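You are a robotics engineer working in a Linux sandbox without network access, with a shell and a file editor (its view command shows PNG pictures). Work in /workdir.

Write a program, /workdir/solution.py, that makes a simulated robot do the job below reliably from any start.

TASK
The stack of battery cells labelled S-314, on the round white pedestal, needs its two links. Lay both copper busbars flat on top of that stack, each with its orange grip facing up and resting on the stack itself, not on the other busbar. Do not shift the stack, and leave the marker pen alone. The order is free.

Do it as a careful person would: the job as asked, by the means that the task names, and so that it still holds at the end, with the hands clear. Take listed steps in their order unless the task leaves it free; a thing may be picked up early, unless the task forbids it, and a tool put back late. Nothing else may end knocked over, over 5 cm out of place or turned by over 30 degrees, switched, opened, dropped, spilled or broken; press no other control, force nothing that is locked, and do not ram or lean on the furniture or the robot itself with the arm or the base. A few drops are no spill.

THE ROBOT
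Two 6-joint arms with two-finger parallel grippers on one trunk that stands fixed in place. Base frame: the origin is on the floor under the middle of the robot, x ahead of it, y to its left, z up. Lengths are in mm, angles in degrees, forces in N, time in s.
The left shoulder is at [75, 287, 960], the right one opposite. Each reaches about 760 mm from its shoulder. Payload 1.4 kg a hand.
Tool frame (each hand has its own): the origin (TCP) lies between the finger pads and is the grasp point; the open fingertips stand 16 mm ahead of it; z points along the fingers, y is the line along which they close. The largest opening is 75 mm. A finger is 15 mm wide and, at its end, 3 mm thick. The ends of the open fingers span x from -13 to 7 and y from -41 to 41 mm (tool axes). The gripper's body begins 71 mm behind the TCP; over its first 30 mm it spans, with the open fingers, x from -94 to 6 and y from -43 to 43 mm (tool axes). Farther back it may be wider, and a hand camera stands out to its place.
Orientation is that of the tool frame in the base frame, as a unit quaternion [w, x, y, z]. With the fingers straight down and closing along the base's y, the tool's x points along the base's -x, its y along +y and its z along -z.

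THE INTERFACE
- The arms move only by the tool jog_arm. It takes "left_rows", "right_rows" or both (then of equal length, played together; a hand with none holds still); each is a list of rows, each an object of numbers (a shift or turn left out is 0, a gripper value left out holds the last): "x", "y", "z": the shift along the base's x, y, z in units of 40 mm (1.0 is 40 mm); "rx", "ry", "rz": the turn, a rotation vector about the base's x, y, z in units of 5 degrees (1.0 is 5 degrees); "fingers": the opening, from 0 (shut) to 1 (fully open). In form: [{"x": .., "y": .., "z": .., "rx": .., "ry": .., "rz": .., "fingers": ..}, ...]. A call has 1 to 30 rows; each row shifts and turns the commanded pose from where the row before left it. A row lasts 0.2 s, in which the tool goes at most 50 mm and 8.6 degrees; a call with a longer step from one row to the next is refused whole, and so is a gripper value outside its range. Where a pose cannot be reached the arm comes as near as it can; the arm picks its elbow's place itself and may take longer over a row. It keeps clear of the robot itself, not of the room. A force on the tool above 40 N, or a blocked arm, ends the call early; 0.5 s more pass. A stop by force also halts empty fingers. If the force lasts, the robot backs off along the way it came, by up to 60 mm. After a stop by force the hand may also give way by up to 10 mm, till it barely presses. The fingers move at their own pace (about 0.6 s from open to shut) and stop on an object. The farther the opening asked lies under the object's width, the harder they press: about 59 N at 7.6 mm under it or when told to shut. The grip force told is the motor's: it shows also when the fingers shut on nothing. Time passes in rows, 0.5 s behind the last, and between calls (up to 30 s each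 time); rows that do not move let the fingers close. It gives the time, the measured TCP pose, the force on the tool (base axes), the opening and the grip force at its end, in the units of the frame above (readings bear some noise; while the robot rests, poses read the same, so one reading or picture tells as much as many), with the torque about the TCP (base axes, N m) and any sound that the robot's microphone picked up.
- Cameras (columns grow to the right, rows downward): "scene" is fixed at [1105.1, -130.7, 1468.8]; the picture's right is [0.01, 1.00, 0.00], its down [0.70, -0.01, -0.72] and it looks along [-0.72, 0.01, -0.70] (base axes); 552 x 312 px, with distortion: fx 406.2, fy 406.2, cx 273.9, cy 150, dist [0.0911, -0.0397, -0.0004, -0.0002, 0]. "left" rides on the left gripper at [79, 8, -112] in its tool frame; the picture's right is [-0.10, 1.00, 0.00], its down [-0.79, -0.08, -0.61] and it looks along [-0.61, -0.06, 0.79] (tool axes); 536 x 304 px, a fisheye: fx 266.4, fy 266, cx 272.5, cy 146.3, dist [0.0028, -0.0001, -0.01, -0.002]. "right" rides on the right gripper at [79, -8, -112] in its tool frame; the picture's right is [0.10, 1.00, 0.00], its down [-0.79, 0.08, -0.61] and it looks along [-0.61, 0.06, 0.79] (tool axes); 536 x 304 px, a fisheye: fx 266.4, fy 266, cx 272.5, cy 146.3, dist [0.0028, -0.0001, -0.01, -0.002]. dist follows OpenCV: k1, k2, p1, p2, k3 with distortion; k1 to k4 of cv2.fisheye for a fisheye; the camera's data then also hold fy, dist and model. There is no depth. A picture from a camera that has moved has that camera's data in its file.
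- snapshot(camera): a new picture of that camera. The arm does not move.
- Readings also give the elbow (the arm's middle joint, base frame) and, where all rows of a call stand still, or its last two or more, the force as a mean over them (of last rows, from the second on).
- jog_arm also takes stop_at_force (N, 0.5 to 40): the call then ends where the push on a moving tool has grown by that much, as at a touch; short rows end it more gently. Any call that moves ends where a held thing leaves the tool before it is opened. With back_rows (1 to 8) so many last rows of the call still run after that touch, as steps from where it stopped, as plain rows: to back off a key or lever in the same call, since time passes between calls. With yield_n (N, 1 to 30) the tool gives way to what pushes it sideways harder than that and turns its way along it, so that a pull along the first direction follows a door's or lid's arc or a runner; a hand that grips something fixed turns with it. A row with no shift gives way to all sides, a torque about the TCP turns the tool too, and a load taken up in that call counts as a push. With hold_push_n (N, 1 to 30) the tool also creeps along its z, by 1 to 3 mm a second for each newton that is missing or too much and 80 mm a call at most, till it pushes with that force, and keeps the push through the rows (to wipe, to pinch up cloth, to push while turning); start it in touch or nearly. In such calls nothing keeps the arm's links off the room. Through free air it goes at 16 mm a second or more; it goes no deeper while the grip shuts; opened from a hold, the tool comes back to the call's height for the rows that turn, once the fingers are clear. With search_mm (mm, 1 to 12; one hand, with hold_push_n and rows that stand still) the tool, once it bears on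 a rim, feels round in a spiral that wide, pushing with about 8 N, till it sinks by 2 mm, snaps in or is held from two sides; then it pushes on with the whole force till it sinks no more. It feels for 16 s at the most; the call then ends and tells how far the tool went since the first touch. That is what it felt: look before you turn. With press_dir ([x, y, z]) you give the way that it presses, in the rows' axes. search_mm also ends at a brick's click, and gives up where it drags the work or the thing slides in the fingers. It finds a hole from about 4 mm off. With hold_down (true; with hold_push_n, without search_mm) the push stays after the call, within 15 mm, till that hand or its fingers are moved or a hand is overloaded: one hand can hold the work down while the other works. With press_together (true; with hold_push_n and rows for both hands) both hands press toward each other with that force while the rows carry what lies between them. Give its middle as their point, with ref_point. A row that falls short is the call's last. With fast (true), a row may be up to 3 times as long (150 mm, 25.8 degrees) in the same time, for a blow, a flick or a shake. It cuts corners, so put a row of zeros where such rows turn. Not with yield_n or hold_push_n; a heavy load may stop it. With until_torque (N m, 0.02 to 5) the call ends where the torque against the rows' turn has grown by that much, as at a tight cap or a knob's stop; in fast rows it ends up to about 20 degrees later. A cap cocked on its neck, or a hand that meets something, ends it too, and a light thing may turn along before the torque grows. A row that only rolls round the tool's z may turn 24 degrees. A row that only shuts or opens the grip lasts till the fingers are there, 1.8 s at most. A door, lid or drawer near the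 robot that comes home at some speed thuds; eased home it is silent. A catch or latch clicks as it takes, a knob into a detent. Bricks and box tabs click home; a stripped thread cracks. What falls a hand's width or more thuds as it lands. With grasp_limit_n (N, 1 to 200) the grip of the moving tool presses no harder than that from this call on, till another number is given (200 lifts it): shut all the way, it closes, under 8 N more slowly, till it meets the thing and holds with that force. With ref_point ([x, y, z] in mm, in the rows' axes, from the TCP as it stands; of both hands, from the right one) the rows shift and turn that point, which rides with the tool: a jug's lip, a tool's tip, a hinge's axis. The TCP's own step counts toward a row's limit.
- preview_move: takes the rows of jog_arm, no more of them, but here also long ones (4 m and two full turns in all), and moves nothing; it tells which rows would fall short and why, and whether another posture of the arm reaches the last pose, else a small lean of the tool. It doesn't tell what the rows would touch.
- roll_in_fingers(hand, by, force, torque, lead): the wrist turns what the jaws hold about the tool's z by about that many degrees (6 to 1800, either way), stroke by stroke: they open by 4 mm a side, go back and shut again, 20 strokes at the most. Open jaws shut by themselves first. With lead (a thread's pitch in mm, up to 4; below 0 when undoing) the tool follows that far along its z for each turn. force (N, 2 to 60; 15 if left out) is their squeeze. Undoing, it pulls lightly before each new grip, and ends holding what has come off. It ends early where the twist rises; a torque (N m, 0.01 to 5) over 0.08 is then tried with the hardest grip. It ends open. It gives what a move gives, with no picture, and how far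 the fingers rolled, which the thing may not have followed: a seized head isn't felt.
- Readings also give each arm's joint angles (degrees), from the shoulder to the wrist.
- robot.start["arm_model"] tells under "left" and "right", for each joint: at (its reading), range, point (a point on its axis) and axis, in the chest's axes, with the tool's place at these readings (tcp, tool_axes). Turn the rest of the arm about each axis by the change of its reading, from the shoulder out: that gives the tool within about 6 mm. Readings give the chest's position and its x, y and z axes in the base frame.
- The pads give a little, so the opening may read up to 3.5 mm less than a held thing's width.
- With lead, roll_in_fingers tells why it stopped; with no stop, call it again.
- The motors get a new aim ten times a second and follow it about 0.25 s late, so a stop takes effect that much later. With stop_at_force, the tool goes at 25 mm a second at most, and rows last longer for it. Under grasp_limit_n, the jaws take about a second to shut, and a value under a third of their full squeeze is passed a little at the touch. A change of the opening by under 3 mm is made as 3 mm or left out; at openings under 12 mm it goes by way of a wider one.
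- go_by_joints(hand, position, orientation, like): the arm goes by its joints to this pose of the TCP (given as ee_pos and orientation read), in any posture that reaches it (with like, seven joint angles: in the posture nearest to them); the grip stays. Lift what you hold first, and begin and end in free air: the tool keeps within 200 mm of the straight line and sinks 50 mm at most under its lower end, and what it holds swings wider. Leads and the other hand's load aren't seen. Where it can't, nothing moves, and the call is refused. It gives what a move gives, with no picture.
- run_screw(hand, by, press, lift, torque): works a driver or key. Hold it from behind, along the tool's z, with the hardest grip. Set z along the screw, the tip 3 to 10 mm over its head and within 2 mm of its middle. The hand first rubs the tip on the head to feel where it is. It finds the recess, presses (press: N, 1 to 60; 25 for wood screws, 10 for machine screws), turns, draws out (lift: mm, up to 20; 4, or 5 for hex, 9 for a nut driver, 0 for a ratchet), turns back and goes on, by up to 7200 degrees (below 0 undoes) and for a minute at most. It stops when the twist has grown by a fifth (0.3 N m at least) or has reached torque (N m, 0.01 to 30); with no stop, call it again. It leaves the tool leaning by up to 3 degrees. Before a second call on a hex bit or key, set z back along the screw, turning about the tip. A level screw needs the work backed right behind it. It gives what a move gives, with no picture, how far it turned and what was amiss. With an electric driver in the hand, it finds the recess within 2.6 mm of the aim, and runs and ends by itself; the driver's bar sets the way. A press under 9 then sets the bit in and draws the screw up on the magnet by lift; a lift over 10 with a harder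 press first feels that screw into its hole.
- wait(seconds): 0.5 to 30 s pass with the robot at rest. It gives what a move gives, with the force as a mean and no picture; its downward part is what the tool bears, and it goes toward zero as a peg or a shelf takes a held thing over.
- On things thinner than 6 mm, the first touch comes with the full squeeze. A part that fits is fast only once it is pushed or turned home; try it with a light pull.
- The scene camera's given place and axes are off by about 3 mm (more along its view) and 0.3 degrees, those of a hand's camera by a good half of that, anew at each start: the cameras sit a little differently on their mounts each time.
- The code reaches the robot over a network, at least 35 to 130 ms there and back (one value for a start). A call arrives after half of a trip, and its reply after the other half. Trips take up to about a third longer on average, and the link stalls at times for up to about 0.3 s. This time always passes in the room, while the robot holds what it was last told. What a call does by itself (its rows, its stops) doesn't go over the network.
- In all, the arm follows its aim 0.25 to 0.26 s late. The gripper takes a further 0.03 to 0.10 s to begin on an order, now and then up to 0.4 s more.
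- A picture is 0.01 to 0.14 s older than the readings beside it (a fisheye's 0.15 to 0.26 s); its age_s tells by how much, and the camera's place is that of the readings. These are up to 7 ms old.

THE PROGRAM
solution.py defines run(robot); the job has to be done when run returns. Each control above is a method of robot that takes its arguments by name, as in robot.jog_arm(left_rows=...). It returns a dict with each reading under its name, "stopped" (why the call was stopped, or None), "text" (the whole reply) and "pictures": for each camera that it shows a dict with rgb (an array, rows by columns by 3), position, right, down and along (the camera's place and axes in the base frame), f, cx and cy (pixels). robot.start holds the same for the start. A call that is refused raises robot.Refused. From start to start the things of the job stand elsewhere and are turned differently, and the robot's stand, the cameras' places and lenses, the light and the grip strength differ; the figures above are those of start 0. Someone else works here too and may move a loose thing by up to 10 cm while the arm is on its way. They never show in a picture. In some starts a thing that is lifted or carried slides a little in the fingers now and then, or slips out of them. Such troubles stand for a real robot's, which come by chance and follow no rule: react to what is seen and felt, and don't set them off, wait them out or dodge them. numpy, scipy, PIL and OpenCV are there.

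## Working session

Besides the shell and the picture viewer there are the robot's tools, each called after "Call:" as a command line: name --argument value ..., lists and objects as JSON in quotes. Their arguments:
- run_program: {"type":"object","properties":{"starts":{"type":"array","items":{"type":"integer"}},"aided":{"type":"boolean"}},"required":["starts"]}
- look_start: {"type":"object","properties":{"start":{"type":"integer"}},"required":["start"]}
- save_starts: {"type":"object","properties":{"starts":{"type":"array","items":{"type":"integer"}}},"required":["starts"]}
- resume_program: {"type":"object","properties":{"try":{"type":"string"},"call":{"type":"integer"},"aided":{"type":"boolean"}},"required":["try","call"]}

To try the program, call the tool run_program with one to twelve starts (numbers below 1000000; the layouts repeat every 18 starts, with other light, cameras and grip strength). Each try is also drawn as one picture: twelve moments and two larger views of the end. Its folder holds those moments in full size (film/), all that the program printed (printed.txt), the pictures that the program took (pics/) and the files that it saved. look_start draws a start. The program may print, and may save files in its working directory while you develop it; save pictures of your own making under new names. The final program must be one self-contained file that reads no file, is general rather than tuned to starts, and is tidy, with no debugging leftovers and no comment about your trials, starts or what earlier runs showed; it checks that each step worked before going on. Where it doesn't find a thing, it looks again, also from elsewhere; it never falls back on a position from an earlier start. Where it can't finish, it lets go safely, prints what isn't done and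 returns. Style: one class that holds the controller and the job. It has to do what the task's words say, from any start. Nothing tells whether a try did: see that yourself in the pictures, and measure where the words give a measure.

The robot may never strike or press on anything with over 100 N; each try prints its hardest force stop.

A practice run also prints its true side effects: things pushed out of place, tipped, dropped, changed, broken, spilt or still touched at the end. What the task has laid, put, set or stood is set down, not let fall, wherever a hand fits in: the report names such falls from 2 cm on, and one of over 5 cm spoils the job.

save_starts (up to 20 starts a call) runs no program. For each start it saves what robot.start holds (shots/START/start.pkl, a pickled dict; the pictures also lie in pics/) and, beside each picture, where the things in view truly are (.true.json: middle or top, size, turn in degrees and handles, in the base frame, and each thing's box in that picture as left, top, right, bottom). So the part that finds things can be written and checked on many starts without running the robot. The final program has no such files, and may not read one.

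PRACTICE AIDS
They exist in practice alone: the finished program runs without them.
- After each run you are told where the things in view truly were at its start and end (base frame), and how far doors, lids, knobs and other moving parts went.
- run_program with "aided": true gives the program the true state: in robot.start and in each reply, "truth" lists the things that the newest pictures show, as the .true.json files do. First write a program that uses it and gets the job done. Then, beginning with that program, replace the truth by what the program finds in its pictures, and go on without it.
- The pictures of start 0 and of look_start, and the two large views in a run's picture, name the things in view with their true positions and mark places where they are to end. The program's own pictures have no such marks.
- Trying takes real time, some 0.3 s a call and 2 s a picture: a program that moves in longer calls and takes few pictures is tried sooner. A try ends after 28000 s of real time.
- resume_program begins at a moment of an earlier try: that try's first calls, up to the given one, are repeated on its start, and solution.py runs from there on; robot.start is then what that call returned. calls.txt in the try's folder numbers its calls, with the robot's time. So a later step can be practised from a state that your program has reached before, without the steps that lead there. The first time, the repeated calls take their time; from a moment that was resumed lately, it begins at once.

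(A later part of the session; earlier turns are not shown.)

```bash
cd /workdir && cat src/4_job.py
```

```text
class Setback(Exception):
    """A step did not go as planned; the job looks again and goes on from there."""


class BusbarJob:
    """The controller of the two arms, and the job that they do."""

    def __init__(self, robot):
        self.robot, self.state = robot, robot.start
        self.aim = {hand: self.pose(hand) for hand in HANDS}        # the commanded poses
        self.sense = {hand: np.zeros(6) for hand in HANDS}          # the way each joint last went
        self.bias = {hand: np.zeros(6) for hand in HANDS}           # how far each joint settles off its aim
        self.resting = set()
        self.world = Record(view=None, pedestal=None, stack=None, pen=None, bars=[], failures=[])
        self.hold = None                                            # the busbar in hand, in the tool frame
        self.layer = None                                           # the hand that works on the stack
        self.offset = {hand: Record(p=np.zeros(3), yaw=0.0, measured=False) for hand in HANDS}  # see plan_slot
        self.corrected = None                                       # a busbar whose roll a hand camera has put right
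        self.before_fall = None                                     # the other busbars, while one lies as it fell

    # Moving

    def pose(self, hand):
        w, x, y, z = self.state[hand + "_orientation"]
        return np.array(self.state[hand + "_ee_pos"], float), Rotation.from_quat([x, y, z, w]).as_matrix()

    def width(self, hand):
        return self.state[hand + "_gripper_width"]

    def joints(self, hand):
        return inverse_kinematics(hand, *self.pose(hand))[0]

    def aim_for(self, hand, q):
        """The pose to command so that the joints, held back by their friction, come to rest at q."""
        dead_band = np.array([0.2, max(0.5, 0.3 + 0.85 * np.sin(np.radians(q[1]))), 0.5, 0.5, 0.3, 0.3])
        return forward_kinematics(hand, q + self.bias[hand] + self.sense[hand] * dead_band)

    def command(self, hand, aims, opening=None):
        """Lead the commanded pose through these aims, and let the arm settle."""
        rows, last = [], self.aim[hand]
        for aim in aims:
            row = np.r_[(aim[0] - last[0]) / 40, rotation_vector(aim[1] @ last[1].T) / 5]
            pieces = int(max(np.linalg.norm(row[:3]) / 1.2, np.linalg.norm(row[3:]) / 1.65)) + 1
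            rows += [dict(zip(("x", "y", "z", "rx", "ry", "rz"), (row / pieces).tolist())) for _ in range(pieces)]
            last = aim
        rows.append({"x": 0.0})
        if opening is not None:
            rows[0]["fingers"] = float(opening / FULL_OPENING)
        self.resting.discard(hand)
        for first in range(0, len(rows), 30):
            self.state = self.robot.jog_arm(**{hand + "_rows": rows[first:first + 30]})
            if self.state["stopped"]:
                for each in HANDS:      # a stop makes the measured pose the commanded one, for both hands
                    self.aim[each], self.sense[each] = self.pose(each), np.zeros(6)
                raise Setback(self.state["stopped"])
            if "out of reach" in self.state["text"]:
                self.aim[hand] = self.aim_for(hand, self.joints(hand))
                raise Setback(f"the {hand} arm could not follow")
        self.aim[hand] = last

    def move(self, hand, poses, step, opening=None, in_free_air=True):
        """Go through these poses by step a row; in free air, learn from where the joints come to rest."""
        (p, R), q, aims = self.pose(hand), self.joints(hand), []
        for goal_p, goal_R in poses:
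            shift, spin = goal_p - p, rotation_vector(goal_R @ R.T)
            count = int(max(np.linalg.norm(shift) / step, np.linalg.norm(spin) / 6.0)) + 1
            for part in np.arange(1, count + 1) / count:
                before, q = q, inverse_kinematics(hand, p + part * shift, from_rotation_vector(part * spin) @ R)[0]
                q = np.clip(q, JOINT_LOW, JOINT_HIGH)
                self.sense[hand] = np.clip(self.sense[hand] + (q - before) / 0.15, -1, 1)
                aims.append(self.aim_for(hand, q))
            p, R = goal_p, goal_R
        self.command(hand, aims, opening)
        if in_free_air:
            short = np.clip(q - self.joints(hand), -1.5, 1.5) * (0, 1, 1, 1, 0, 0)
            self.bias[hand] = np.clip(self.bias[hand] + 0.35 * short, -1.5, 1.5)

    def lift(self, hand, height):
        p, R = self.pose(hand)
        self.move(hand, [(p + height * UP, R)], step=9.0, in_free_air=height > 0)

    def travel(self, hand, p, R, opening=None, by_way_of=None):
        """Go to a pose in free air: an empty hand high above everything, a loaded one just clear of it."""
        outline, headroom, lowest = hand_outline(FULL_OPENING), HEADROOM, CRUISE_Z
        things = obstacles(self.world) if self.world.stack else []
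        loaded = self.hold is not None and self.hold.hand == hand
        if loaded:
            outline = np.vstack([outline, carried(BAR_OUTLINE, self.hold.p, self.hold.R)])
            headroom, lowest = HEADROOM + self.hold.sag, PEDESTAL_Z
        poses = [self.pose(hand)]
        for goal in filter(None, (by_way_of, (p, R))):
            poses += route(hand, poses[-1], goal, outline, things, headroom, lowest)
        self.move(hand, poses[1:] + [(p, R)], step=22.0 if loaded else 35.0, opening=opening)
        reached = forward_kinematics(hand, inverse_kinematics(hand, p, R)[0])[0]
        if np.linalg.norm(self.pose(hand)[0] - reached) > 25:
            raise Setback(f"the {hand} hand did not get where it was sent")

    def rest(self):
        """Put each hand away before its shoulder, clear of the other arm and of the scene camera's view."""
        for hand in HANDS:
            if hand not in self.resting:
                self.travel(hand, FOOT[hand] + (215.0, 0.0, 70.0), lean(0.0, 15.0))
                self.resting.add(hand)

    def touch_down(self, hand, p, R, start, step=4.0, steps=2):
        """Lower the hand from start above this pose till it no longer follows for so many steps; then ease the push."""
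        self.move(hand, [(p + start * UP, R)], step=5.0, in_free_air=False)
        heights = [self.pose(hand)[0][2]]
        self.lift(hand, -step)
        for _ in np.arange(start, -35, -step):
            heights.append(self.pose(hand)[0][2])
            if len(heights) > steps and heights[-1 - steps] - heights[-1] < 0.35 * step * steps:
                self.sense[hand] = np.zeros(6)
                self.command(hand, [self.aim_for(hand, self.joints(hand))])
                return
            self.command(hand, [(self.aim[hand][0] - step * UP, self.aim[hand][1])])
        raise Setback("the hand met nothing where it was to touch down")

    # Looking

    def look(self, camera):
        """A new view, with the pixels marked that a working hand covers."""
        view = make_view(self.robot.snapshot(camera=camera)["pictures"][camera])
        if camera in HANDS:
            view.covered = view.grey < 0.3 * view.level
            return view
        for hand in set(HANDS) - self.resting:
            outline = hand_outline(FULL_OPENING)
            if self.hold is not None and self.hold.hand == hand:
                outline = np.vstack([outline, carried(BAR_OUTLINE * (1.2, 1.8, 1), self.hold.p, self.hold.R)])
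            view.covered |= grow(outline_mask(view, carried(outline, *self.pose(hand))), 5)
        return view

    def search(self, finder):
        """Look with the scene camera, then from several places with each hand's, till the finder has a result."""
        found = finder(self.world.view)
        if found is None:
            found = finder(self.look("scene"))
        for hand in ("right", "left"):
            for swing in (25.0, 45.0, 5.0):
                if found is None:
                    heading = -np.sign(FOOT[hand][1]) * swing
                    lookout = FOOT[hand] + 400 * direction(heading) + 45 * UP
                    self.travel(hand, lookout, lean(heading, 12.0), FULL_OPENING)
                    found = finder(self.aligned(self.look(hand)))
            self.rest()
        return found

    def aligned(self, view):
        """A hand camera's view, turned so that it shows the stack or the pedestal where that is known to be."""
        world, seen, known = self.world, None, None
        view.covered[:] = False
        if world.stack is not None:
            stack = find_stack(view, world.stack.p, 90)
            seen, known = stack and stack.p, world.stack.p
        elif world.pedestal is not None:
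            seen, known = find_pedestal(view), world.pedestal
        if seen is not None:
            seen, known = ((v - view.position) / np.linalg.norm(v - view.position) for v in (seen, known))
            view.axes = view.axes @ Rotation.from_rotvec(np.cross(seen, known)).as_matrix().T
        return view

    def survey(self):
        """Find everything anew, with the arms out of the way."""
        def pen_in(view):
            return find_pen(view, world.pedestal, world.stack)

        def missing_bar_in(view):
            return next((bar for bar in find_bars(view, world.pedestal, world.stack)
                         if bar.p[2] < STACK_Z and bar.seen > 0.5
                         and all(np.linalg.norm(bar.p - known.p) > 35 for known in world.bars)), None)

        world, last_seen, first = self.world, self.world.bars, self.world.stack is None
        self.rest()
        world.view, world.stack, world.bars = self.look("scene"), None, []
        if world.pedestal is None:
            world.pedestal = self.search(find_pedestal)
        if world.pedestal is not None:
            world.stack = self.search(lambda view: find_stack(view, world.pedestal, PEDESTAL_RADIUS - 25))
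        if world.stack is None:
            raise Setback("the stack was not found")
        world.pen = (self.search(pen_in) if first else pen_in(world.view)) or world.pen
        world.bars = [bar for bar in find_bars(world.view, world.pedestal, world.stack, last_seen) if bar.seen > 0.4]
        if len(world.bars) < 2:
            world.bars += filter(None, [self.search(missing_bar_in)])
        if len(world.bars) < 2 and len(self.laid()) == len(world.bars):
            raise Setback("a busbar was not found")
        if self.corrected:
            world.bars = [self.corrected if same_place(bar, self.corrected) else bar for bar in world.bars]

    def moved_since_survey(self):
        """Take in what the scene camera shows around a working hand; tell whether something lies elsewhere now."""
        world, view = self.world, self.look("scene")
        stack = fit_stack(view, world.stack.p, world.stack.yaw)
        if stack is None or stack.score < 0.75:
            stack = find_stack(view, world.stack.p, 130)
        moved = bool(stack) and stack.score > 0.8 and not same_place(stack, world.stack)
        if moved:
            world.stack = stack
        pen = find_pen(view, world.pedestal, world.stack)
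        if pen and world.pen and not is_hidden(view, world.pen.cap) and np.linalg.norm(pen.cap - world.pen.cap) > 20:
            world.pen, moved = pen, True
        found = [bar for bar in find_bars(view, world.pedestal, world.stack, world.bars)
                 if bar.misfit < 0.3 and bar.seen > 0.7]
        new = [bar for bar in found if not any(same_place(bar, old) for old in world.bars)]
        for old in list(world.bars):
            if new and not is_hidden(view, old.p) and not any(same_place(bar, old) for bar in found):
                world.bars = [bar for bar in world.bars if bar is not old] + [new.pop()]
                moved = True
        return moved

    def laid(self):
        """The busbars that lie well on the stack, but for one that has just fallen there."""
        return [bar for bar in self.world.bars if is_laid(self.world, bar)
                and (self.before_fall is None or any(same_place(bar, old) for old in self.before_fall))]

    # Taking a busbar

    def choose_grasp(self):
        """The easiest grasp on any busbar left; one that needs no setting down in between comes first."""
        world, laid = self.world, self.laid()
        loose = [bar for bar in world.bars if not any(bar is other for other in laid)]
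        costs = {hand: plan_slot(changed(world, bars=laid), nominal_hold(hand), self.offset[hand]).cost
                 - 10 * (hand == self.layer) for hand in HANDS}
        self.layer = min(costs, key=costs.get)
        if costs[self.layer] > CROWDED and laid:
            loose = laid
        loose = [bar for bar in loose if bar.p[2] == STACK_Z] or loose
        grasps = [grasp for bar in loose for hand in HANDS for grasp in plan_ways(world, bar, hand)]
        for grasp in grasps:
            grasp.cost += 14 * (grasp.hand != self.layer or not grasp.by_ends)
            grasp.cost += 20 * sum(old.hand == grasp.hand and old.by_ends == grasp.by_ends
                                   and same_place(old.bar, grasp.bar) for old in world.failures)
        grasp = min(grasps, key=lambda grasp: grasp.cost)
        awkward = grasp.cost > 100 or any(same_place(old.bar, grasp.bar) for old in world.failures)
        if awkward and self.before_fall is not None and is_laid(world, grasp.bar):
            self.before_fall = None
            raise Setback("a busbar has to stay where it fell on the stack")
        if not np.isfinite(grasp.cost):
            raise Setback("no hand can reach the busbar")
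        return grasp

    def sight(self, grasp, expected, slack, rolls=()):
        """The busbar to be grasped as the hand camera shows it, in the frame of the arm's readings."""
        def fit(roll):
            alone = locate_bar(view, expected.p, expected.R, roll, slack, view.covered)
            if not beside or (alone and alone.misfit < 0.06):
                return alone
            return locate_bar(view, expected.p, expected.R, roll, slack, view.covered, beside=beside)

        view = self.look(grasp.hand)
        beside = [Record(p=(bar.p - grasp.bar.p) @ grasp.bar_R, R=grasp.bar_R.T @ bar.R, roll=bar.roll)
                  for bar in self.world.bars if bar is not grasp.bar]
        bar = fit_any_roll(fit, grasp.bar.roll, rolls)
        if bar is None or np.linalg.norm(rotation_vector(bar.R @ grasp.bar_R.T)) > 20:
            raise Setback("the busbar is not where it was seen")
        return bar

    def come_near(self, grasp, opening):
        """Bring the hand before the busbar, and check with its camera where and how that lies."""
        self.world.failures.append(grasp)
        p, R = viewpoint(grasp.p, grasp.heading), grasp.R
        if grasp.tilt > LOOKING_TILT:
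            p, R = drawn_back(grasp.hand, p + 15 * UP, lean(grasp.heading, LOOKING_TILT - 3))
        self.travel(grasp.hand, p, R, opening)
        if self.moved_since_survey():
            raise Setback("something has been moved")
        bar = self.sight(grasp, Record(p=grasp.bar.p, R=grasp.bar_R), (20, 20, 20, 4, 4, 8), ROLLS)
        if bar.roll != grasp.bar.roll:
            self.world.failures.pop()
            self.corrected = changed(grasp.bar, roll=bar.roll, R=grasp.bar_R, yaw=bearing(grasp.bar_R[:, 0]))
            raise Setback("the busbar lies another way up than it seemed from afar")
        return bar

    def guided(self, grasp, bar, shift):
        """The arm's reading that has the hand shifted so from its planned pose, going by the busbar as seen."""
        p, twist = self.pose(grasp.hand)[0], bar.R @ grasp.bar_R.T
        return within_reach(grasp.hand, p + grasp.p - grasp.bar.p + shift - (p - bar.p) @ twist, twist @ grasp.R)

    def push(self, push):
        """Stroke a busbar with shut fingers; the next survey tells what came of it."""
        hand, (start, touch, end) = push.hand, push.stroke
        bar = self.come_near(push, FULL_OPENING)
        self.move(hand, [self.guided(push, bar, shift) for shift in (start + 35 * UP, start, touch)],
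                  step=6.0, opening=0.0, in_free_air=False)
        p, R = self.pose(hand)
        self.move(hand, [(p + end - touch, R), (p + end - touch + 35 * UP, R)], step=6.0)

    def approach(self, grasp):
        """Guide the open fingers round the grip by the hand camera; gives the busbar as last seen.

        A hand that has to lean too far for that goes by its first look, by its offset, and by touch.
        """
        hand, ahead, wanted = grasp.hand, direction(grasp.heading), grasp.p - grasp.bar.p
        bar, blind = self.come_near(grasp, OPENING[grasp.by_ends]), grasp.tilt > LOOKING_TILT
        if blind and self.offset[hand].measured:
            p, yaw = self.pose(hand)[0], bearing(grasp.bar_R[:, 0])
            height = self.guided(grasp, bar, np.zeros(3))[0][2] - grasp.p[2]
            bar.R, bar.yaw = turn("Z", yaw - bar.yaw) @ bar.R, yaw
            bar.p = p + bar.R @ grasp.bar_R.T @ (grasp.bar.p + np.r_[self.offset[hand].p[:2], height] - p)
        tolerance = (6.5, 8, 7.5) if grasp.by_ends else (9, 8, 9.5)
        allowance = -2 * ahead          # for how far the fingertips slide as they touch down
        for touching in (False, True) * 3:
            p, twist = self.pose(hand)[0], bar.R @ grasp.bar_R.T
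            goal = self.guided(grasp, bar, allowance + (0 if touching else (22 + 10 * blind) * UP - 10 * ahead))
            if touching:
                self.touch_down(hand, *goal, start=7.0 if grasp.by_ends and not blind else 10.0, step=3.5, steps=1)
            else:
                self.move(hand, [goal], step=10.0)
            shift = self.pose(hand)[0] - p
            bar.p = bar.p + shift - twist @ shift
            if not blind:
                bar = self.sight(grasp, bar, (10, 10, 10, 0, 0, 8) if touching else (10, 10, 10, 4, 4, 8))
            (p, R), twist = self.pose(hand), bar.R @ grasp.bar_R.T
            miss = (p + R @ FINGERTIP - bar.p) @ twist - wanted - grasp.R @ FINGERTIP
            if touching and np.all(np.abs(miss @ turn("Z", grasp.heading)) < tolerance):
                return bar
            allowance -= 0.6 * touching * np.clip(miss @ ahead, -10, 10) * ahead
        raise Setback("the fingers did not get round the grip")

    def take(self, grasp):
        """Grasp a busbar and lift it."""
        hand = grasp.hand
        bar = self.approach(grasp)
        self.command(hand, [], opening=0.0)
        if abs(self.width(hand) - 2 * GRIP_HALF[0 if grasp.by_ends else 1]) > 7:
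            raise Setback("the fingers did not close on the grip")
        self.world.failures.pop()
        self.before_fall = self.corrected = None
        p, R = self.pose(hand)
        twist = R.T @ turn("Z", bar.yaw) @ bar.R.T @ R      # the hand's true axes in those that are read
        self.hold = Record(hand=hand, by_ends=grasp.by_ends, roll=bar.roll, width=self.width(hand),
                           p=twist @ ((bar.p - p) @ R * (1, 0, 1)), R=twist @ R.T @ bar.R,
                           twist=twist, sag=bar.p[2] - grasp.bar.p[2], taken_at=(p, R), setbacks=0)
        if not self.offset[hand].measured:
            self.offset[hand].p = 0.7 * (bar.p - grasp.bar.p) * (1, 1, 0) + 5 * UP
        self.world.bars = [other for other in self.world.bars if other is not grasp.bar]
        self.lift(hand, HEADROOM)
        self.check_hold()

    def check_grip(self):
        if abs(self.width(self.hold.hand) - self.hold.width) > 8:
            raise Setback("the busbar has slipped")

    def check_hold(self):
        """Measure how the busbar sits in the fingers now."""
        self.check_grip()
        hold = self.hold
        view, (p, R) = self.look(hold.hand), self.pose(hold.hand)
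        R = R @ hold.twist.T
        bar = locate_bar(view, p + R @ hold.p, R @ hold.R, hold.roll, (8, 8, 8, 10, 10, 10), view.covered)
        if bar:
            hold.p, hold.R = (bar.p - p) @ R, R.T @ bar.R

    # Setting it down

    def release_pose(self, target, above=0.0, level=False):
        """The arm's reading that has the held busbar at or above its target."""
        hold, offset = self.hold, self.offset[self.hold.hand]
        place, yaw = target.p + (hold.sag + above) * UP, target.yaw
        if target.p[2] > PEDESTAL_Z:
            place, yaw = place + offset.p, yaw + offset.yaw
        return release_poses(hold, place, yaw, tilt_of(hold.R) if level else target.tilt)

    def hover(self, plan):
        """Carry the busbar, level where the arm allows, to above the place that plan gives; plan anew on changes."""
        hand = self.hold.hand
        for _ in range(3):
            target = plan()
            if not np.isfinite(target.cost):
                raise Setback("there is no place for the busbar within reach")
            p, R = self.release_pose(target, HEADROOM)
            level = drawn_back(hand, *self.release_pose(target, HEADROOM, level=True))
            direct = self.hold.roll or np.linalg.norm(p - self.pose(hand)[0]) < 80
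            self.travel(hand, p, R, by_way_of=None if direct else level)
            before = self.hold.R
            self.check_hold()
            if not self.moved_since_survey() and np.linalg.norm(rotation_vector(self.hold.R @ before.T)) < 10:
                return target
        raise Setback("things do not stay where they were seen")

    def set_down(self, p, R, start):
        """Lower the held busbar till it bears on something, at about the height expected."""
        hand = self.hold.hand
        self.touch_down(hand, p, R, start)
        if self.pose(hand)[0][2] > p[2] + start + 4:
            raise Setback("the busbar met something above its place")

    def let_go(self):
        """Open the fingers on the busbar that has been set down, and lift them off it."""
        hand, self.hold = self.hold.hand, None
        self.command(hand, [], opening=min(self.width(hand) + 18, FULL_OPENING))
        self.lift(hand, 30.0)

    def set_aside(self):
        """Set the busbar down grip up on the pedestal, where the laying hand can take it by its ends."""
        hand = self.hold.hand
        spot = self.hover(lambda: plan_spot(self.world, self.hold, self.layer, self.pose(hand)[0]))
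        self.set_down(*self.release_pose(spot), start=24.0 if self.hold.roll else 12.0)
        self.let_go()

    def put_back(self):
        """Set whatever the fingers hold down where it was taken, however it hangs in them."""
        hand, (p, R) = self.hold.hand, self.hold.taken_at
        self.lift(hand, 25.0)
        self.travel(hand, p + 60 * UP, R)
        self.touch_down(hand, p, R, start=48.0)
        self.let_go()

    def measure_held(self, slot):
        """Where the scene camera shows that the busbar, touching the stack, will come to lie; None if it is hidden."""
        view, (p, R), offset = self.look("scene"), self.pose(self.hold.hand), self.offset[self.hold.hand]
        bar = Record(p=p + R @ self.hold.p - offset.p, R=turn("Z", -offset.yaw) @ R @ self.hold.R)
        fingers, height = view.covered & (view.grey < 0.45 * view.level), slot.p[2]
        for _ in range(2):
            origin = np.r_[bar.p[:2], height - settling(bar.R)[2]]
            bar = locate_bar(view, origin, bar.R, 0, (14, 14, 0, 0, 0, 10), fingers, self.world.bars)
            if bar is None or bar.seen < 0.68:
                return None
            place = bar.p + settling(bar.R)
            height = bearing_height(self.world.stack, place, bar.yaw)
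        return Record(p=place, yaw=bar.yaw)

    @staticmethod
    def correct(offset, slot, bar):
        """Take a busbar's miss of its slot into the offset; gives how much it matters."""
        miss, turned = (bar.p - slot.p) * (1, 1, 0), wrap(bar.yaw - slot.yaw, 180)
        gain = 0.65 if offset.measured else 1.0
        offset.p, offset.yaw, offset.measured = offset.p - gain * miss, offset.yaw - gain * turned, True
        return np.hypot(miss @ direction(slot.yaw + 90), 0.7 * miss @ direction(slot.yaw)) + 0.5 * abs(turned)

    def lay(self):
        """Set the busbar on the stack, and let go once the scene camera shows it in its slot.

        Where the hand hides it, it goes by the arm's readings, and is checked once the hand is away.
        """
        hand, offset, slot = self.hold.hand, self.offset[self.hold.hand], None
        for allowed in (3.5, 4.0, 4.5, 5.5, 7.0, 9.0):
            if slot is None or inverse_kinematics(hand, *self.release_pose(slot))[1] > LONGEST_STRETCH + 1:
                slot = self.hover(lambda: plan_slot(self.world, self.hold, offset))
            self.move(hand, [self.release_pose(slot, 25.0)], step=10.0)
            p, R = self.release_pose(slot)
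            self.set_down(p, R, start=12.0)
            self.check_grip()
            offset.p[2] += self.pose(hand)[0][2] - p[2]
            bar = self.measure_held(slot)
            if bar is None:
                self.let_go()
                self.survey()
                bar = min(self.world.bars, key=lambda bar: np.linalg.norm(bar.p - slot.p), default=None)
                if bar and np.linalg.norm(bar.p - slot.p) < 30:
                    self.correct(offset, slot, bar)
                return
            if self.correct(offset, slot, bar) < allowed:
                self.let_go()
                return
            self.lift(hand, 25.0)
        raise Setback("the busbar did not come to its slot")

    # The job

    def recover(self, giving_up=False):
        """After a setback: put back a busbar that is held badly or keeps failing, and free the fingers."""
        hold = self.hold
        if hold is not None:
            self.command(hold.hand, [], opening=0.0)
            if self.width(hold.hand) > EMPTY_WIDTH:
                hold.setbacks += 1
                if giving_up or hold.setbacks > 1 or abs(self.width(hold.hand) - hold.width) > 8:
                    self.put_back()
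                return
            self.hold, self.before_fall = None, self.world.bars
        for hand in set(HANDS) - self.resting:
            if EMPTY_WIDTH < self.width(hand) < 55:
                self.command(hand, [], opening=self.width(hand) + 18)

    def step(self):
        """Do the next thing that is needed; gives True once both busbars are seen in place."""
        if self.hold is None:
            self.survey()
            if len(self.laid()) == 2:
                return True
            grasp = self.choose_grasp()
            if grasp.stroke is not None:
                self.push(grasp)
                return False
            self.take(grasp)
        if self.hold.hand == self.layer and self.hold.by_ends:
            self.lay()
        else:
            self.set_aside()
        return False

    def give_up(self, reason):
        """Leave everything safe, and tell what is not done."""
        try:
            self.recover(giving_up=True)
            self.rest()
        except (Setback, self.robot.Refused) as setback:
            print(f"The hands could not be put away: {setback}.")
        print(f"Not done: {2 - len(self.laid())} of the two busbars not seen lying on the stack ({reason}).")

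    def work(self):
        setbacks = []
        for _ in range(MOST_STEPS):
            try:
                if setbacks:
                    self.recover()
                if self.step():
                    print("Both busbars lie on the stack.")
                    return
                setbacks = []
            except (Setback, self.robot.Refused) as setback:
                print(f"Setback: {setback}.")
                setbacks.append(str(setback))
                if setbacks.count(setbacks[-1]) > 4:
                    break
        self.give_up(setbacks[-1] if setbacks else "it took too many tries")


def run(robot):
    BusbarJob(robot).work()
```

```bash
cd /workdir && cat src/2_vision.py
```

```text
def make_view(picture):
    """A picture with its camera model and a map of how orange each pixel is."""
    u, _, vt = np.linalg.svd(np.array([picture["right"], picture["down"], picture["along"]], float))
    rgb = np.ascontiguousarray(picture["rgb"])[..., :3]
    light = rgb.astype(np.float32)
    grey = light.mean(2)
    neutral = light[(grey > np.median(grey)) & (light.max(2) < 250)]
    if len(neutral) > 100:
        light /= np.median(neutral / neutral.mean(1, keepdims=True), 0)
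    level = np.percentile(grey, 85)
    r, g, b = np.log(light + 0.06 * level).transpose(2, 0, 1)
    fx, fy = picture["f"], picture.get("fy", picture["f"])
    return Record(
        rgb=rgb, grey=grey, level=level, covered=np.zeros(grey.shape, bool),
        orange=np.minimum(r - b, 3 * np.minimum(r - g, g - b)), blue=b - r,
        position=np.array(picture["position"], float), axes=u @ vt,
        K=np.array([[fx, 0, picture["cx"]], [0, fy, picture["cy"]], [0, 0, 1.0]]),
        dist=np.array(picture.get("dist", np.zeros(5)), float), fisheye=picture.get("model") == "fisheye")


def project(view, points):
    """Pixels of points; those the lens cannot see land far outside the picture."""
    x, y, z = np.moveaxis((points - view.position) @ view.axes.T, -1, 0)
    k, radius = view.dist, np.hypot(x, y) + 1e-9
    angle = np.arctan2(radius, z)
    if view.fisheye:
        s = angle ** 2
        gain = angle * (1 + s * (k[0] + s * (k[1] + s * (k[2] + s * k[3])))) / radius
        u, v = x * gain, y * gain
    else:
        x, y = x / np.maximum(z, 1e-6), y / np.maximum(z, 1e-6)
        s = x * x + y * y
        gain = 1 + s * (k[0] + s * (k[1] + s * k[4]))
        u = x * gain + 2 * k[2] * x * y + k[3] * (s + 2 * x * x)
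        v = y * gain + 2 * k[3] * x * y + k[2] * (s + 2 * y * y)
    pixels = np.stack([u * view.K[0, 0] + view.K[0, 2], v * view.K[1, 1] + view.K[1, 2]], -1)
    return np.where((angle < (1.35 if view.fisheye else 0.85))[..., None], pixels, -1e4)


def in_picture(view, pixels, border=0.0):
    height, width = view.grey.shape
    return np.all((pixels >= border) & (pixels <= np.array([width, height]) - 1 - border), -1)


def rays(view, pixels):
    undistort = cv2.fisheye.undistortPoints if view.fisheye else cv2.undistortPoints
    flat = undistort(np.asarray(pixels, float).reshape(-1, 1, 2), view.K, view.dist).reshape(-1, 2)
    d = np.c_[flat, np.ones(len(flat))] @ view.axes
    return d / np.linalg.norm(d, axis=1, keepdims=True)


def on_plane(view, pixels, z):
    """Where the rays of these pixels meet the level plane z."""
    d = rays(view, pixels)
    return view.position + d * ((z - view.position[2]) / np.minimum(d[:, 2], -1e-3))[:, None]


def sample(view, image, points):
    """The image's values at a 2-D array of points, and which of them are in view."""
    pixels = project(view, points).astype(np.float32)
    values = cv2.remap(image.astype(np.float32), pixels, None, cv2.INTER_LINEAR, borderMode=cv2.BORDER_REPLICATE)
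    return values, in_picture(view, pixels)


def is_hidden(view, point):
    covered, in_view = sample(view, view.covered, point[None, None])
    return covered.item() > 0 or not in_view.item()


def level_grid(centre, half, cell, z):
    steps = np.arange(-half, half + cell / 2, cell)
    x, y = np.meshgrid(centre[0] + steps, centre[1] + steps)
    return np.stack([x, y, np.full_like(x, z)], -1)


def outline_mask(view, points):
    """The pixels that the convex hull of these points covers."""
    mask = np.zeros(view.grey.shape, np.uint8)
    pixels = project(view, points)
    pixels = pixels[pixels[:, 0] > -1e3]
    if len(pixels) > 2:
        cv2.fillConvexPoly(mask, cv2.convexHull(np.round(pixels).astype(np.int32)), 1)
    return mask > 0


def grow(mask, pixels):
    return cv2.dilate(mask.astype(np.uint8), np.ones((2 * pixels + 1,) * 2)) > 0


def minimise(residuals, x, steps, rounds):
    """Damped Gauss-Newton with finite differences; gives the solution and its cost."""
    r, damping = residuals(x), 1e-3
    for _ in range(rounds):
        J = np.stack([residuals(x + d) - r for d in np.diag(steps)], 1)
        H, g = J.T @ J, J.T @ r
        for _ in range(5):
            move = -np.linalg.solve(H + np.diag(damping * np.diag(H) + 1e-9), g)
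            trial = residuals(x + move * steps)
            if trial @ trial < r @ r:
                x, r, damping = x + move * steps, trial, damping / 5
                break
            damping *= 8
        else:
            break
        if np.abs(move).max() < 0.2:
            break
    return x, float(r @ r)


def find_pedestal(view):
    """The middle of the pedestal: edges vote for it at the radii of its circles."""
    cell = 4.0
    grid = level_grid((700.0, 0.0), 700.0, cell, PEDESTAL_Z)
    image, seen = sample(view, np.log(view.grey + 10), grid)
    image = cv2.GaussianBlur(image, (0, 0), 1.2)
    gx, gy = cv2.Sobel(image, cv2.CV_32F, 1, 0), cv2.Sobel(image, cv2.CV_32F, 0, 1)
    strength = np.hypot(gx, gy) * cv2.erode(seen.astype(np.uint8), np.ones((7, 7)))
    rows, cols = np.nonzero(strength > 0.12)
    normal = np.c_[gx[rows, cols], gy[rows, cols]] / strength[rows, cols, None]
    score = np.ones_like(image)
    for radius, signs in zip(PEDESTAL_RINGS, ((1,), (-1,), (1, -1))):
        votes = np.zeros_like(image)
        for sign in signs:
            at = np.round(np.c_[cols, rows] + sign * normal * radius / cell).astype(int)
            at = at[np.all((at >= 0) & (at < len(image)), 1)]
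            np.add.at(votes, (at[:, 1], at[:, 0]), 1)
        score *= cv2.GaussianBlur(votes, (0, 0), 2.0) + 0.2
    best = np.unravel_index(np.argmax(score), score.shape)
    return grid[best] if score[best] > 5 else None


def stack_pattern(u, v, soft):
    """Brightness (0 to 1) of the stack's top: terminals, links and vents on black."""
    def patch(cu, cv, half_u, half_v):
        return 0.5 - 0.5 * np.tanh(np.maximum(np.abs(u - cu) - half_u, np.abs(v - cv) - half_v) / soft)
    patches = [(0, cv, 10.5, 6) for cv in (-40.5, -13.5, 13.5, 40.5)]
    patches += [(-55.5, -27, 11, 23), (-55.5, 27, 11, 23)]
    patches += [(55.5, -40.5, 11, 9.5), (55.5, 0, 11, 23), (55.5, 40.5, 11, 9.5)]
    return np.max([patch(*p) for p in patches], 0)


def stack_image(view):
    """Brightness for matching the stack's top, and the pixels that nothing covers."""
    return np.minimum(view.rgb.min(2), 0.8 * view.level).astype(np.float32), ~grow(view.orange > 0.3, 1) & ~view.covered


def fit_stack(view, p, yaw):
    """Refine the stack's place and turn; the result's score is a correlation."""
    image, uncovered = stack_image(view)
    u, v = np.meshgrid(np.arange(-70, 70.1, 2.0), np.arange(-50, 50.1, 2.0))
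    flat = np.stack([u, v, 0 * u], -1)
    origin = np.array([p[0], p[1], STACK_Z])

    def points(x):
        return origin + [x[0], x[1], 0] + flat @ turn("Z", yaw + x[2]).T

    def normalised(a):
        a = a - a.mean()
        return a / (np.linalg.norm(a) + 1e-9)

    x, cost = np.zeros(3), 2.0
    for blur, soft in ((1.5, 4.0), (0.6, 2.0)):
        free, seen = sample(view, uncovered, points(x))
        use = seen & (free > 0.5)
        if use.mean() < 0.3:
            return None
        smooth, wanted = cv2.GaussianBlur(image, (0, 0), blur), normalised(stack_pattern(u, v, soft)[use])
        x, cost = minimise(lambda x: normalised(sample(view, smooth, points(x))[0][use]) - wanted,
                           x, np.full(3, 0.4), 12)
    return Record(p=np.array([p[0] + x[0], p[1] + x[1], STACK_Z]), yaw=wrap(yaw + x[2]), score=1 - cost / 2)


def find_stack(view, centre, radius):
    """Search a level picture of the top's height for the stack's pattern."""
    cell, half = 4.0, 22
    grid = level_grid(centre, radius + half * cell, cell, STACK_Z)
    image, uncovered = stack_image(view)
    image, seen = sample(view, cv2.GaussianBlur(image, (0, 0), 0.8), grid)
    seen = (seen & (sample(view, uncovered, grid)[0] > 0.5)).astype(np.float32)
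    image = image / view.level * seen
    inner = grid[half:-half, half:-half]
    allowed = np.linalg.norm(inner[..., :2] - centre[:2], axis=-1) <= radius
    offsets = level_grid((0.0, 0.0), half * cell, cell, 0.0)
    found = []
    for yaw in range(0, 360, 6):
        u, v, _ = np.moveaxis(offsets @ turn("Z", yaw), -1, 0)
        inside = ((np.abs(u) < 72) & (np.abs(v) < 52)).astype(np.float32)
        pattern = stack_pattern(u, v, 3.5).astype(np.float32) * inside
        n, a, aa = (cv2.matchTemplate(part, inside, cv2.TM_CCORR) for part in (seen, image, image ** 2))
        b, bb = (cv2.matchTemplate(seen, part, cv2.TM_CCORR) for part in (pattern, pattern ** 2))
        ab = cv2.matchTemplate(image, pattern, cv2.TM_CCORR)
        n = np.maximum(n, 1)
        score = (ab - a * b / n) / np.sqrt(np.maximum((aa - a * a / n) * (bb - b * b / n), 0) + 1)
        score *= allowed * np.clip(n / inside.sum() / 0.6, 0, 1)
        best = np.unravel_index(np.argmax(score), score.shape)
        found.append((score[best], yaw, inner[best]))
    fits = [fit_stack(view, p, yaw) for _, yaw, p in sorted(found, key=lambda f: -f[0])[:5]]
    return max((f for f in fits if f is not None and f.score > 0.7), key=lambda f: f.score, default=None)


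def stack_mask(view, stack):
    return outline_mask(view, stack.p + box(*STACK_HALF, PEDESTAL_Z - STACK_Z, 3) @ turn("Z", stack.yaw).T)


def find_pen(view, pedestal, stack):
    """A box round the marker pen: from its blue cap to where its blue end shows or may be hidden."""
    hidden = grow(stack_mask(view, stack), 7 if view.fisheye else 3) | view.covered
    blue = cv2.GaussianBlur(view.blue, (0, 0), 0.7) * ~hidden
    count, labels = cv2.connectedComponents((blue > 0.4).astype(np.uint8))
    blobs = [on_plane(view, np.argwhere(labels == i)[:, ::-1], PEDESTAL_Z + PEN_HEIGHT / 2) for i in range(1, count)]
    blobs = [b for b in blobs if np.linalg.norm(b.mean(0) - pedestal) < PEDESTAL_RADIUS - 25
             and len(b) * (np.linalg.norm(b.mean(0) - view.position) / view.K[0, 0]) ** 2 > PEN_CAP_AREA / 2]
    if not blobs:
        return None
    blob = max(blobs, key=len)
    cap, top = blob.mean(0), PEDESTAL_Z + PEN_HEIGHT
    along, aside = bearing(np.linalg.svd(blob - cap, full_matrices=False)[2][0]), np.arange(-20, 21, 2)
    yaws = along + np.array([aside, aside + 180])
    ends = (cap + np.arange(90, 121, 2.0)[:, None, None] * direction(yaws.ravel()))
    values, in_view = sample(view, np.where(hidden, 0.2, blue), ends)
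    score = np.where(in_view, values, 0.2).max(0).reshape(2, -1) - 0.002 * np.abs(aside)
    if np.ptp(score.max(1)) < 0.06:
        return Record(cap=cap, p=cap, yaw=along, half=(115.0, 14.0), top=top)
    yaw = yaws.flat[score.argmax()]
    return Record(cap=cap, p=cap + 45 * direction(yaw), yaw=yaw, half=(70.0, 11.0), top=top)


PLATE_SHAPE = box(*BAR_HALF, 0, TAB_HEIGHT)
GRIP_SHAPE = np.vstack([box(*GRIP_HALF - (0, 1.2), 0, BAR_HEIGHT - 1.5),
                        box(*GRIP_HALF - (1.2, 0), 0, BAR_HEIGHT - 1.5),
                        box(*GRIP_HALF - 2.5, 0, BAR_HEIGHT)])


def bar_height(roll):
    return 2 * BAR_HALF[1] if roll % 180 else BAR_HEIGHT


def bar_shapes(roll):
    """The corners of the plate and of the grip, for a busbar that lies rolled by this angle."""
    return [(shape - BAR_HEIGHT / 2 * UP) @ turn("X", roll).T + bar_height(roll) / 2 * UP
            for shape in (PLATE_SHAPE, GRIP_SHAPE)]


def bar_mask(view, bar):
    return np.any([outline_mask(view, bar.p + shape @ bar.R.T) for shape in bar_shapes(bar.roll)], 0)


def fit_bar(view, p, R, roll, slack, hidden, others=(), beside=()):
    """Fit a busbar's outline to the orange pixels, starting from the pose p, R.

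    slack tells how far each of three shifts and three turns (base axes) may
    be expected to go; zero holds it.  Pixels in hidden count only if orange,
    those of the other busbars not at all.  The busbars in beside are given in
    this one's frame and move with it; they excuse the orange that they cover.
    """
    slack = np.asarray(slack, float)
    free = slack > 0
    size = view.K[0, 0] / np.linalg.norm(p - view.position)
    plate_shape, grip_shape = bar_shapes(roll)
    region = outline_mask(view, p + box(66, 34, -14, bar_height(roll) + 14) @ R.T)
    for other in others:
        region &= ~grow(bar_mask(view, other), int(np.ceil(2 * size)))
    core = view.orange[region & (view.orange > 0.6)]
    if len(core) < 60 * size ** 2:
        return None
    strength = np.percentile(core, 70)
    ahead = (p - view.position) / np.linalg.norm(p - view.position)
    side = np.cross(ahead, view.axes[1])
    side /= np.linalg.norm(side)
    facing = np.array([side, np.cross(ahead, side), ahead])
    grip_shows = abs(ahead @ R[:, 0]) < 0.8         # seen from an end, the tab mirrors the grip's colour

    neighbours = [carried(box(*BAR_HALF + 2, -2, bar_height(bar.roll) + 2), bar.p, bar.R) for bar in beside]
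    neighbours = [shape for shape in neighbours if np.all((carried(shape, p, R) - view.position) @ ahead > 40)]

    def flatten(vectors):
        c = vectors @ facing.T
        return (c[:, :2] / c[:, 2:] * view.K[0, 0]).astype(np.float32)

    def pose(x):
        full = np.zeros(6)
        full[free] = x
        return p + full[:3], from_rotation_vector(full[3:]) @ R

    def cover(corners, soft):
        hull = cv2.convexHull(flatten(corners - view.position))[:, 0]
        edge = np.roll(hull, -1, 0) - hull
        normal = edge[:, ::-1] * np.float32([1, -1]) / (np.linalg.norm(edge, axis=1, keepdims=True) + 1e-9)
        return 0.5 - 0.5 * np.tanh((normal @ spots.T - (normal * hull).sum(1)[:, None]).max(0) / soft)

    def differences(x, soft):
        at, axes = pose(x)
        grip = cover(at + grip_shape @ axes.T, soft)
        whole = np.maximum(grip, cover(at + plate_shape @ axes.T, soft))
        weight = counts * np.prod([1 - is_bar * cover(at + shape @ axes.T, soft) for shape in neighbours], 0)
        return np.r_[(whole - is_bar) * weight, (grip - is_grip) * weight * grip_shows]

    x = np.zeros(free.sum())
    for soft in (max(4 * size, 2.0), max(1.5 * size, 1.2), 0.8):
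        stride = max(1, int(soft / 1.5), int(size / 1.2))
        rows, cols = (stride * i for i in np.nonzero(region[::stride, ::stride]))
        spots = flatten(rays(view, np.c_[cols, rows]))
        value = view.orange[rows, cols] / strength
        is_bar, is_grip = np.clip((value - 0.08) / 0.2, 0, 1), np.clip((value - 0.5) / 0.3, 0, 1)
        counts = 1.0 - (hidden[rows, cols] & (is_bar < 0.5))
        prior = 2.0 * np.sqrt(size) / stride / slack[free]
        x, cost = minimise(lambda x: np.r_[differences(x, soft), prior * x], x, np.full(len(x), 0.2), 10)
    at, axes = pose(x)
    corners = at + np.vstack([plate_shape, grip_shape]) @ axes.T
    area = cv2.contourArea(cv2.convexHull(flatten(corners - view.position)))
    seen = (cover(corners, soft) * counts).sum() * stride ** 2 / max(area, 1.0)
    return Record(p=at, R=axes, roll=roll, yaw=float(bearing(axes[:, 0])), seen=seen,
                  misfit=cost / max(is_bar.sum() + is_grip.sum(), 1.0))


def fit_any_roll(fit, likely, rolls):
    """The fit for the likely roll, unless that for another one is clearly better."""
    best = fit(likely)
    if best is None or best.misfit > 0.12:
        for bar in map(fit, (roll for roll in rolls if roll != likely)):
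            if bar and (best is None or bar.misfit < best.misfit * (0.6 if best.roll == likely else 1)):
                best = bar
    return best


def margin_on_stack(stack, points):
    """How far inside the edge of the stack's top these points lie."""
    return -box_distance(points, stack.p, stack.yaw, STACK_HALF, np.inf)


def locate_bar(view, p, R, roll, slack, hidden, others=(), beside=()):
    """Fit a busbar that is expected near the pose p, R, also from the orange patches next to it."""
    middle = p + R[:, 2] * bar_height(roll) / 2
    distance = np.linalg.norm(middle - view.position)
    orange = view.orange > 0.8
    for other in others:
        orange &= ~grow(bar_mask(view, other), 1)
    _, _, stats, centres = cv2.connectedComponentsWithStats(orange.astype(np.uint8))
    centres = centres[1:][stats[1:, cv2.CC_STAT_AREA] > 150 * (view.K[0, 0] / distance) ** 2]
    shifts = []
    if len(centres):
        seen_at = view.position + distance * rays(view, centres) if slack[2] else on_plane(view, centres, middle[2])
        shifts = sorted((s for s in seen_at - middle if np.linalg.norm(s) < 2.5 * slack[0]), key=np.linalg.norm)[:2]
    best = None
    for shift in shifts + [np.zeros(3)]:
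        bar = fit_bar(view, p + shift, R, roll, slack, hidden, others, beside)
        if bar and np.linalg.norm(bar.p - p) < 2.5 * slack[0] and bar.misfit < (best.misfit if best else 0.5):
            best = bar
        if best and best.misfit < 0.15:
            break
    return best


def find_bars(view, pedestal, stack, last_seen=()):
    """The busbars on the stack and on the pedestal: orange pixels vote for a pose, which is then fitted.

    Two grips side by side also vote for poses across both, so a poor result is tried anew: within each
    range of turns, and beginning with each busbar as last seen.  From afar, a busbar on its back looks
    like one that lies grip up.
    """
    probes = np.array([(x, y, 7, 1.0) for x in (-18, -6, 6, 18) for y in (-9, 0, 9)]
                      + [(x, y, 2, 1.0) for x in (-40, -30, 30, 40) for y in (-7, 7)]
                      + [(x, y, 7, -0.5) for x in (-36, -12, 12, 36) for y in (-22, 22)])
    top = outline_mask(view, stack.p + box(*STACK_HALF - 4, 0, 0) @ turn("Z", stack.yaw).T)
    hidden = {STACK_Z: view.covered, PEDESTAL_Z: stack_mask(view, stack) | view.covered}
    orange = np.clip(cv2.GaussianBlur(view.orange, (0, 0), 0.6) / 0.7, 0, 1.3) * ~view.covered

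    def vote(image, z, yaws):
        pixels = np.argwhere(image > 0.9)[:, ::-1]
        spots = on_plane(view, pixels, z + 7) if len(pixels) else np.zeros((0, 3))
        spots[:, 2] = z
        spots = spots[np.linalg.norm((spots - pedestal)[:, :2], axis=1) < PEDESTAL_RADIUS]
        spots, best = spots[::len(spots) // 500 + 1], None
        for R in turn("Z", yaws) if len(spots) else ():
            score = sample(view, image, spots[:, None] + probes[:, :3] @ R.T)[0] @ probes[:, 3]
            if score.max() > (best.score if best else 6):
                best = Record(score=score.max(), p=spots[score.argmax()], R=R, roll=0)
        return best

    def fit(bar, others):
        slack, unseen = (30, 30, 0, 0, 0, 60), hidden[bar.p[2]]
        return fit_any_roll(lambda roll: fit_bar(view, bar.p, bar.R, roll, slack, unseen, others), 0, ROLLS[:3])

    def explain(first_yaws, assumed=None):
        bars, unexplained = [], orange.copy()
        if assumed:
            bars.append(Record(p=assumed.p, R=assumed.R, roll=assumed.roll, misfit=1.0))
            unexplained[grow(bar_mask(view, assumed), 1)] = 0
        for z in (STACK_Z,) * 2 + (PEDESTAL_Z,) * 4:
            part = top if z == STACK_Z else ~top
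            seed = len(bars) < 2 and vote(unexplained * part, z, every_yaw if bars else first_yaws)
            if seed:
                bar = fit(seed, bars) or seed
                unexplained[grow(bar_mask(view, bar), 2)] = 0
                if bar is not seed and np.linalg.norm((bar.p - pedestal)[:2]) < PEDESTAL_RADIUS:
                    bars.append(bar)
        for i in (0, 1, 0) if len(bars) == 2 else ():
            bars[i] = fit(bars[i], [bars[1 - i]]) or bars[i]
        return bars

    every_yaw = np.arange(0, 180, 15.0)
    bars = explain(every_yaw)
    if any(bar.misfit > 0.2 for bar in bars):
        others = [explain(yaws) for yaws in np.split(every_yaw, 4)] + [explain(every_yaw, bar) for bar in last_seen]
        bars = max([bars, *others], key=lambda bars: sum(lack(bar.misfit, 0.5) for bar in bars))
    return [bar for bar in bars if bar.misfit < 0.5]
```

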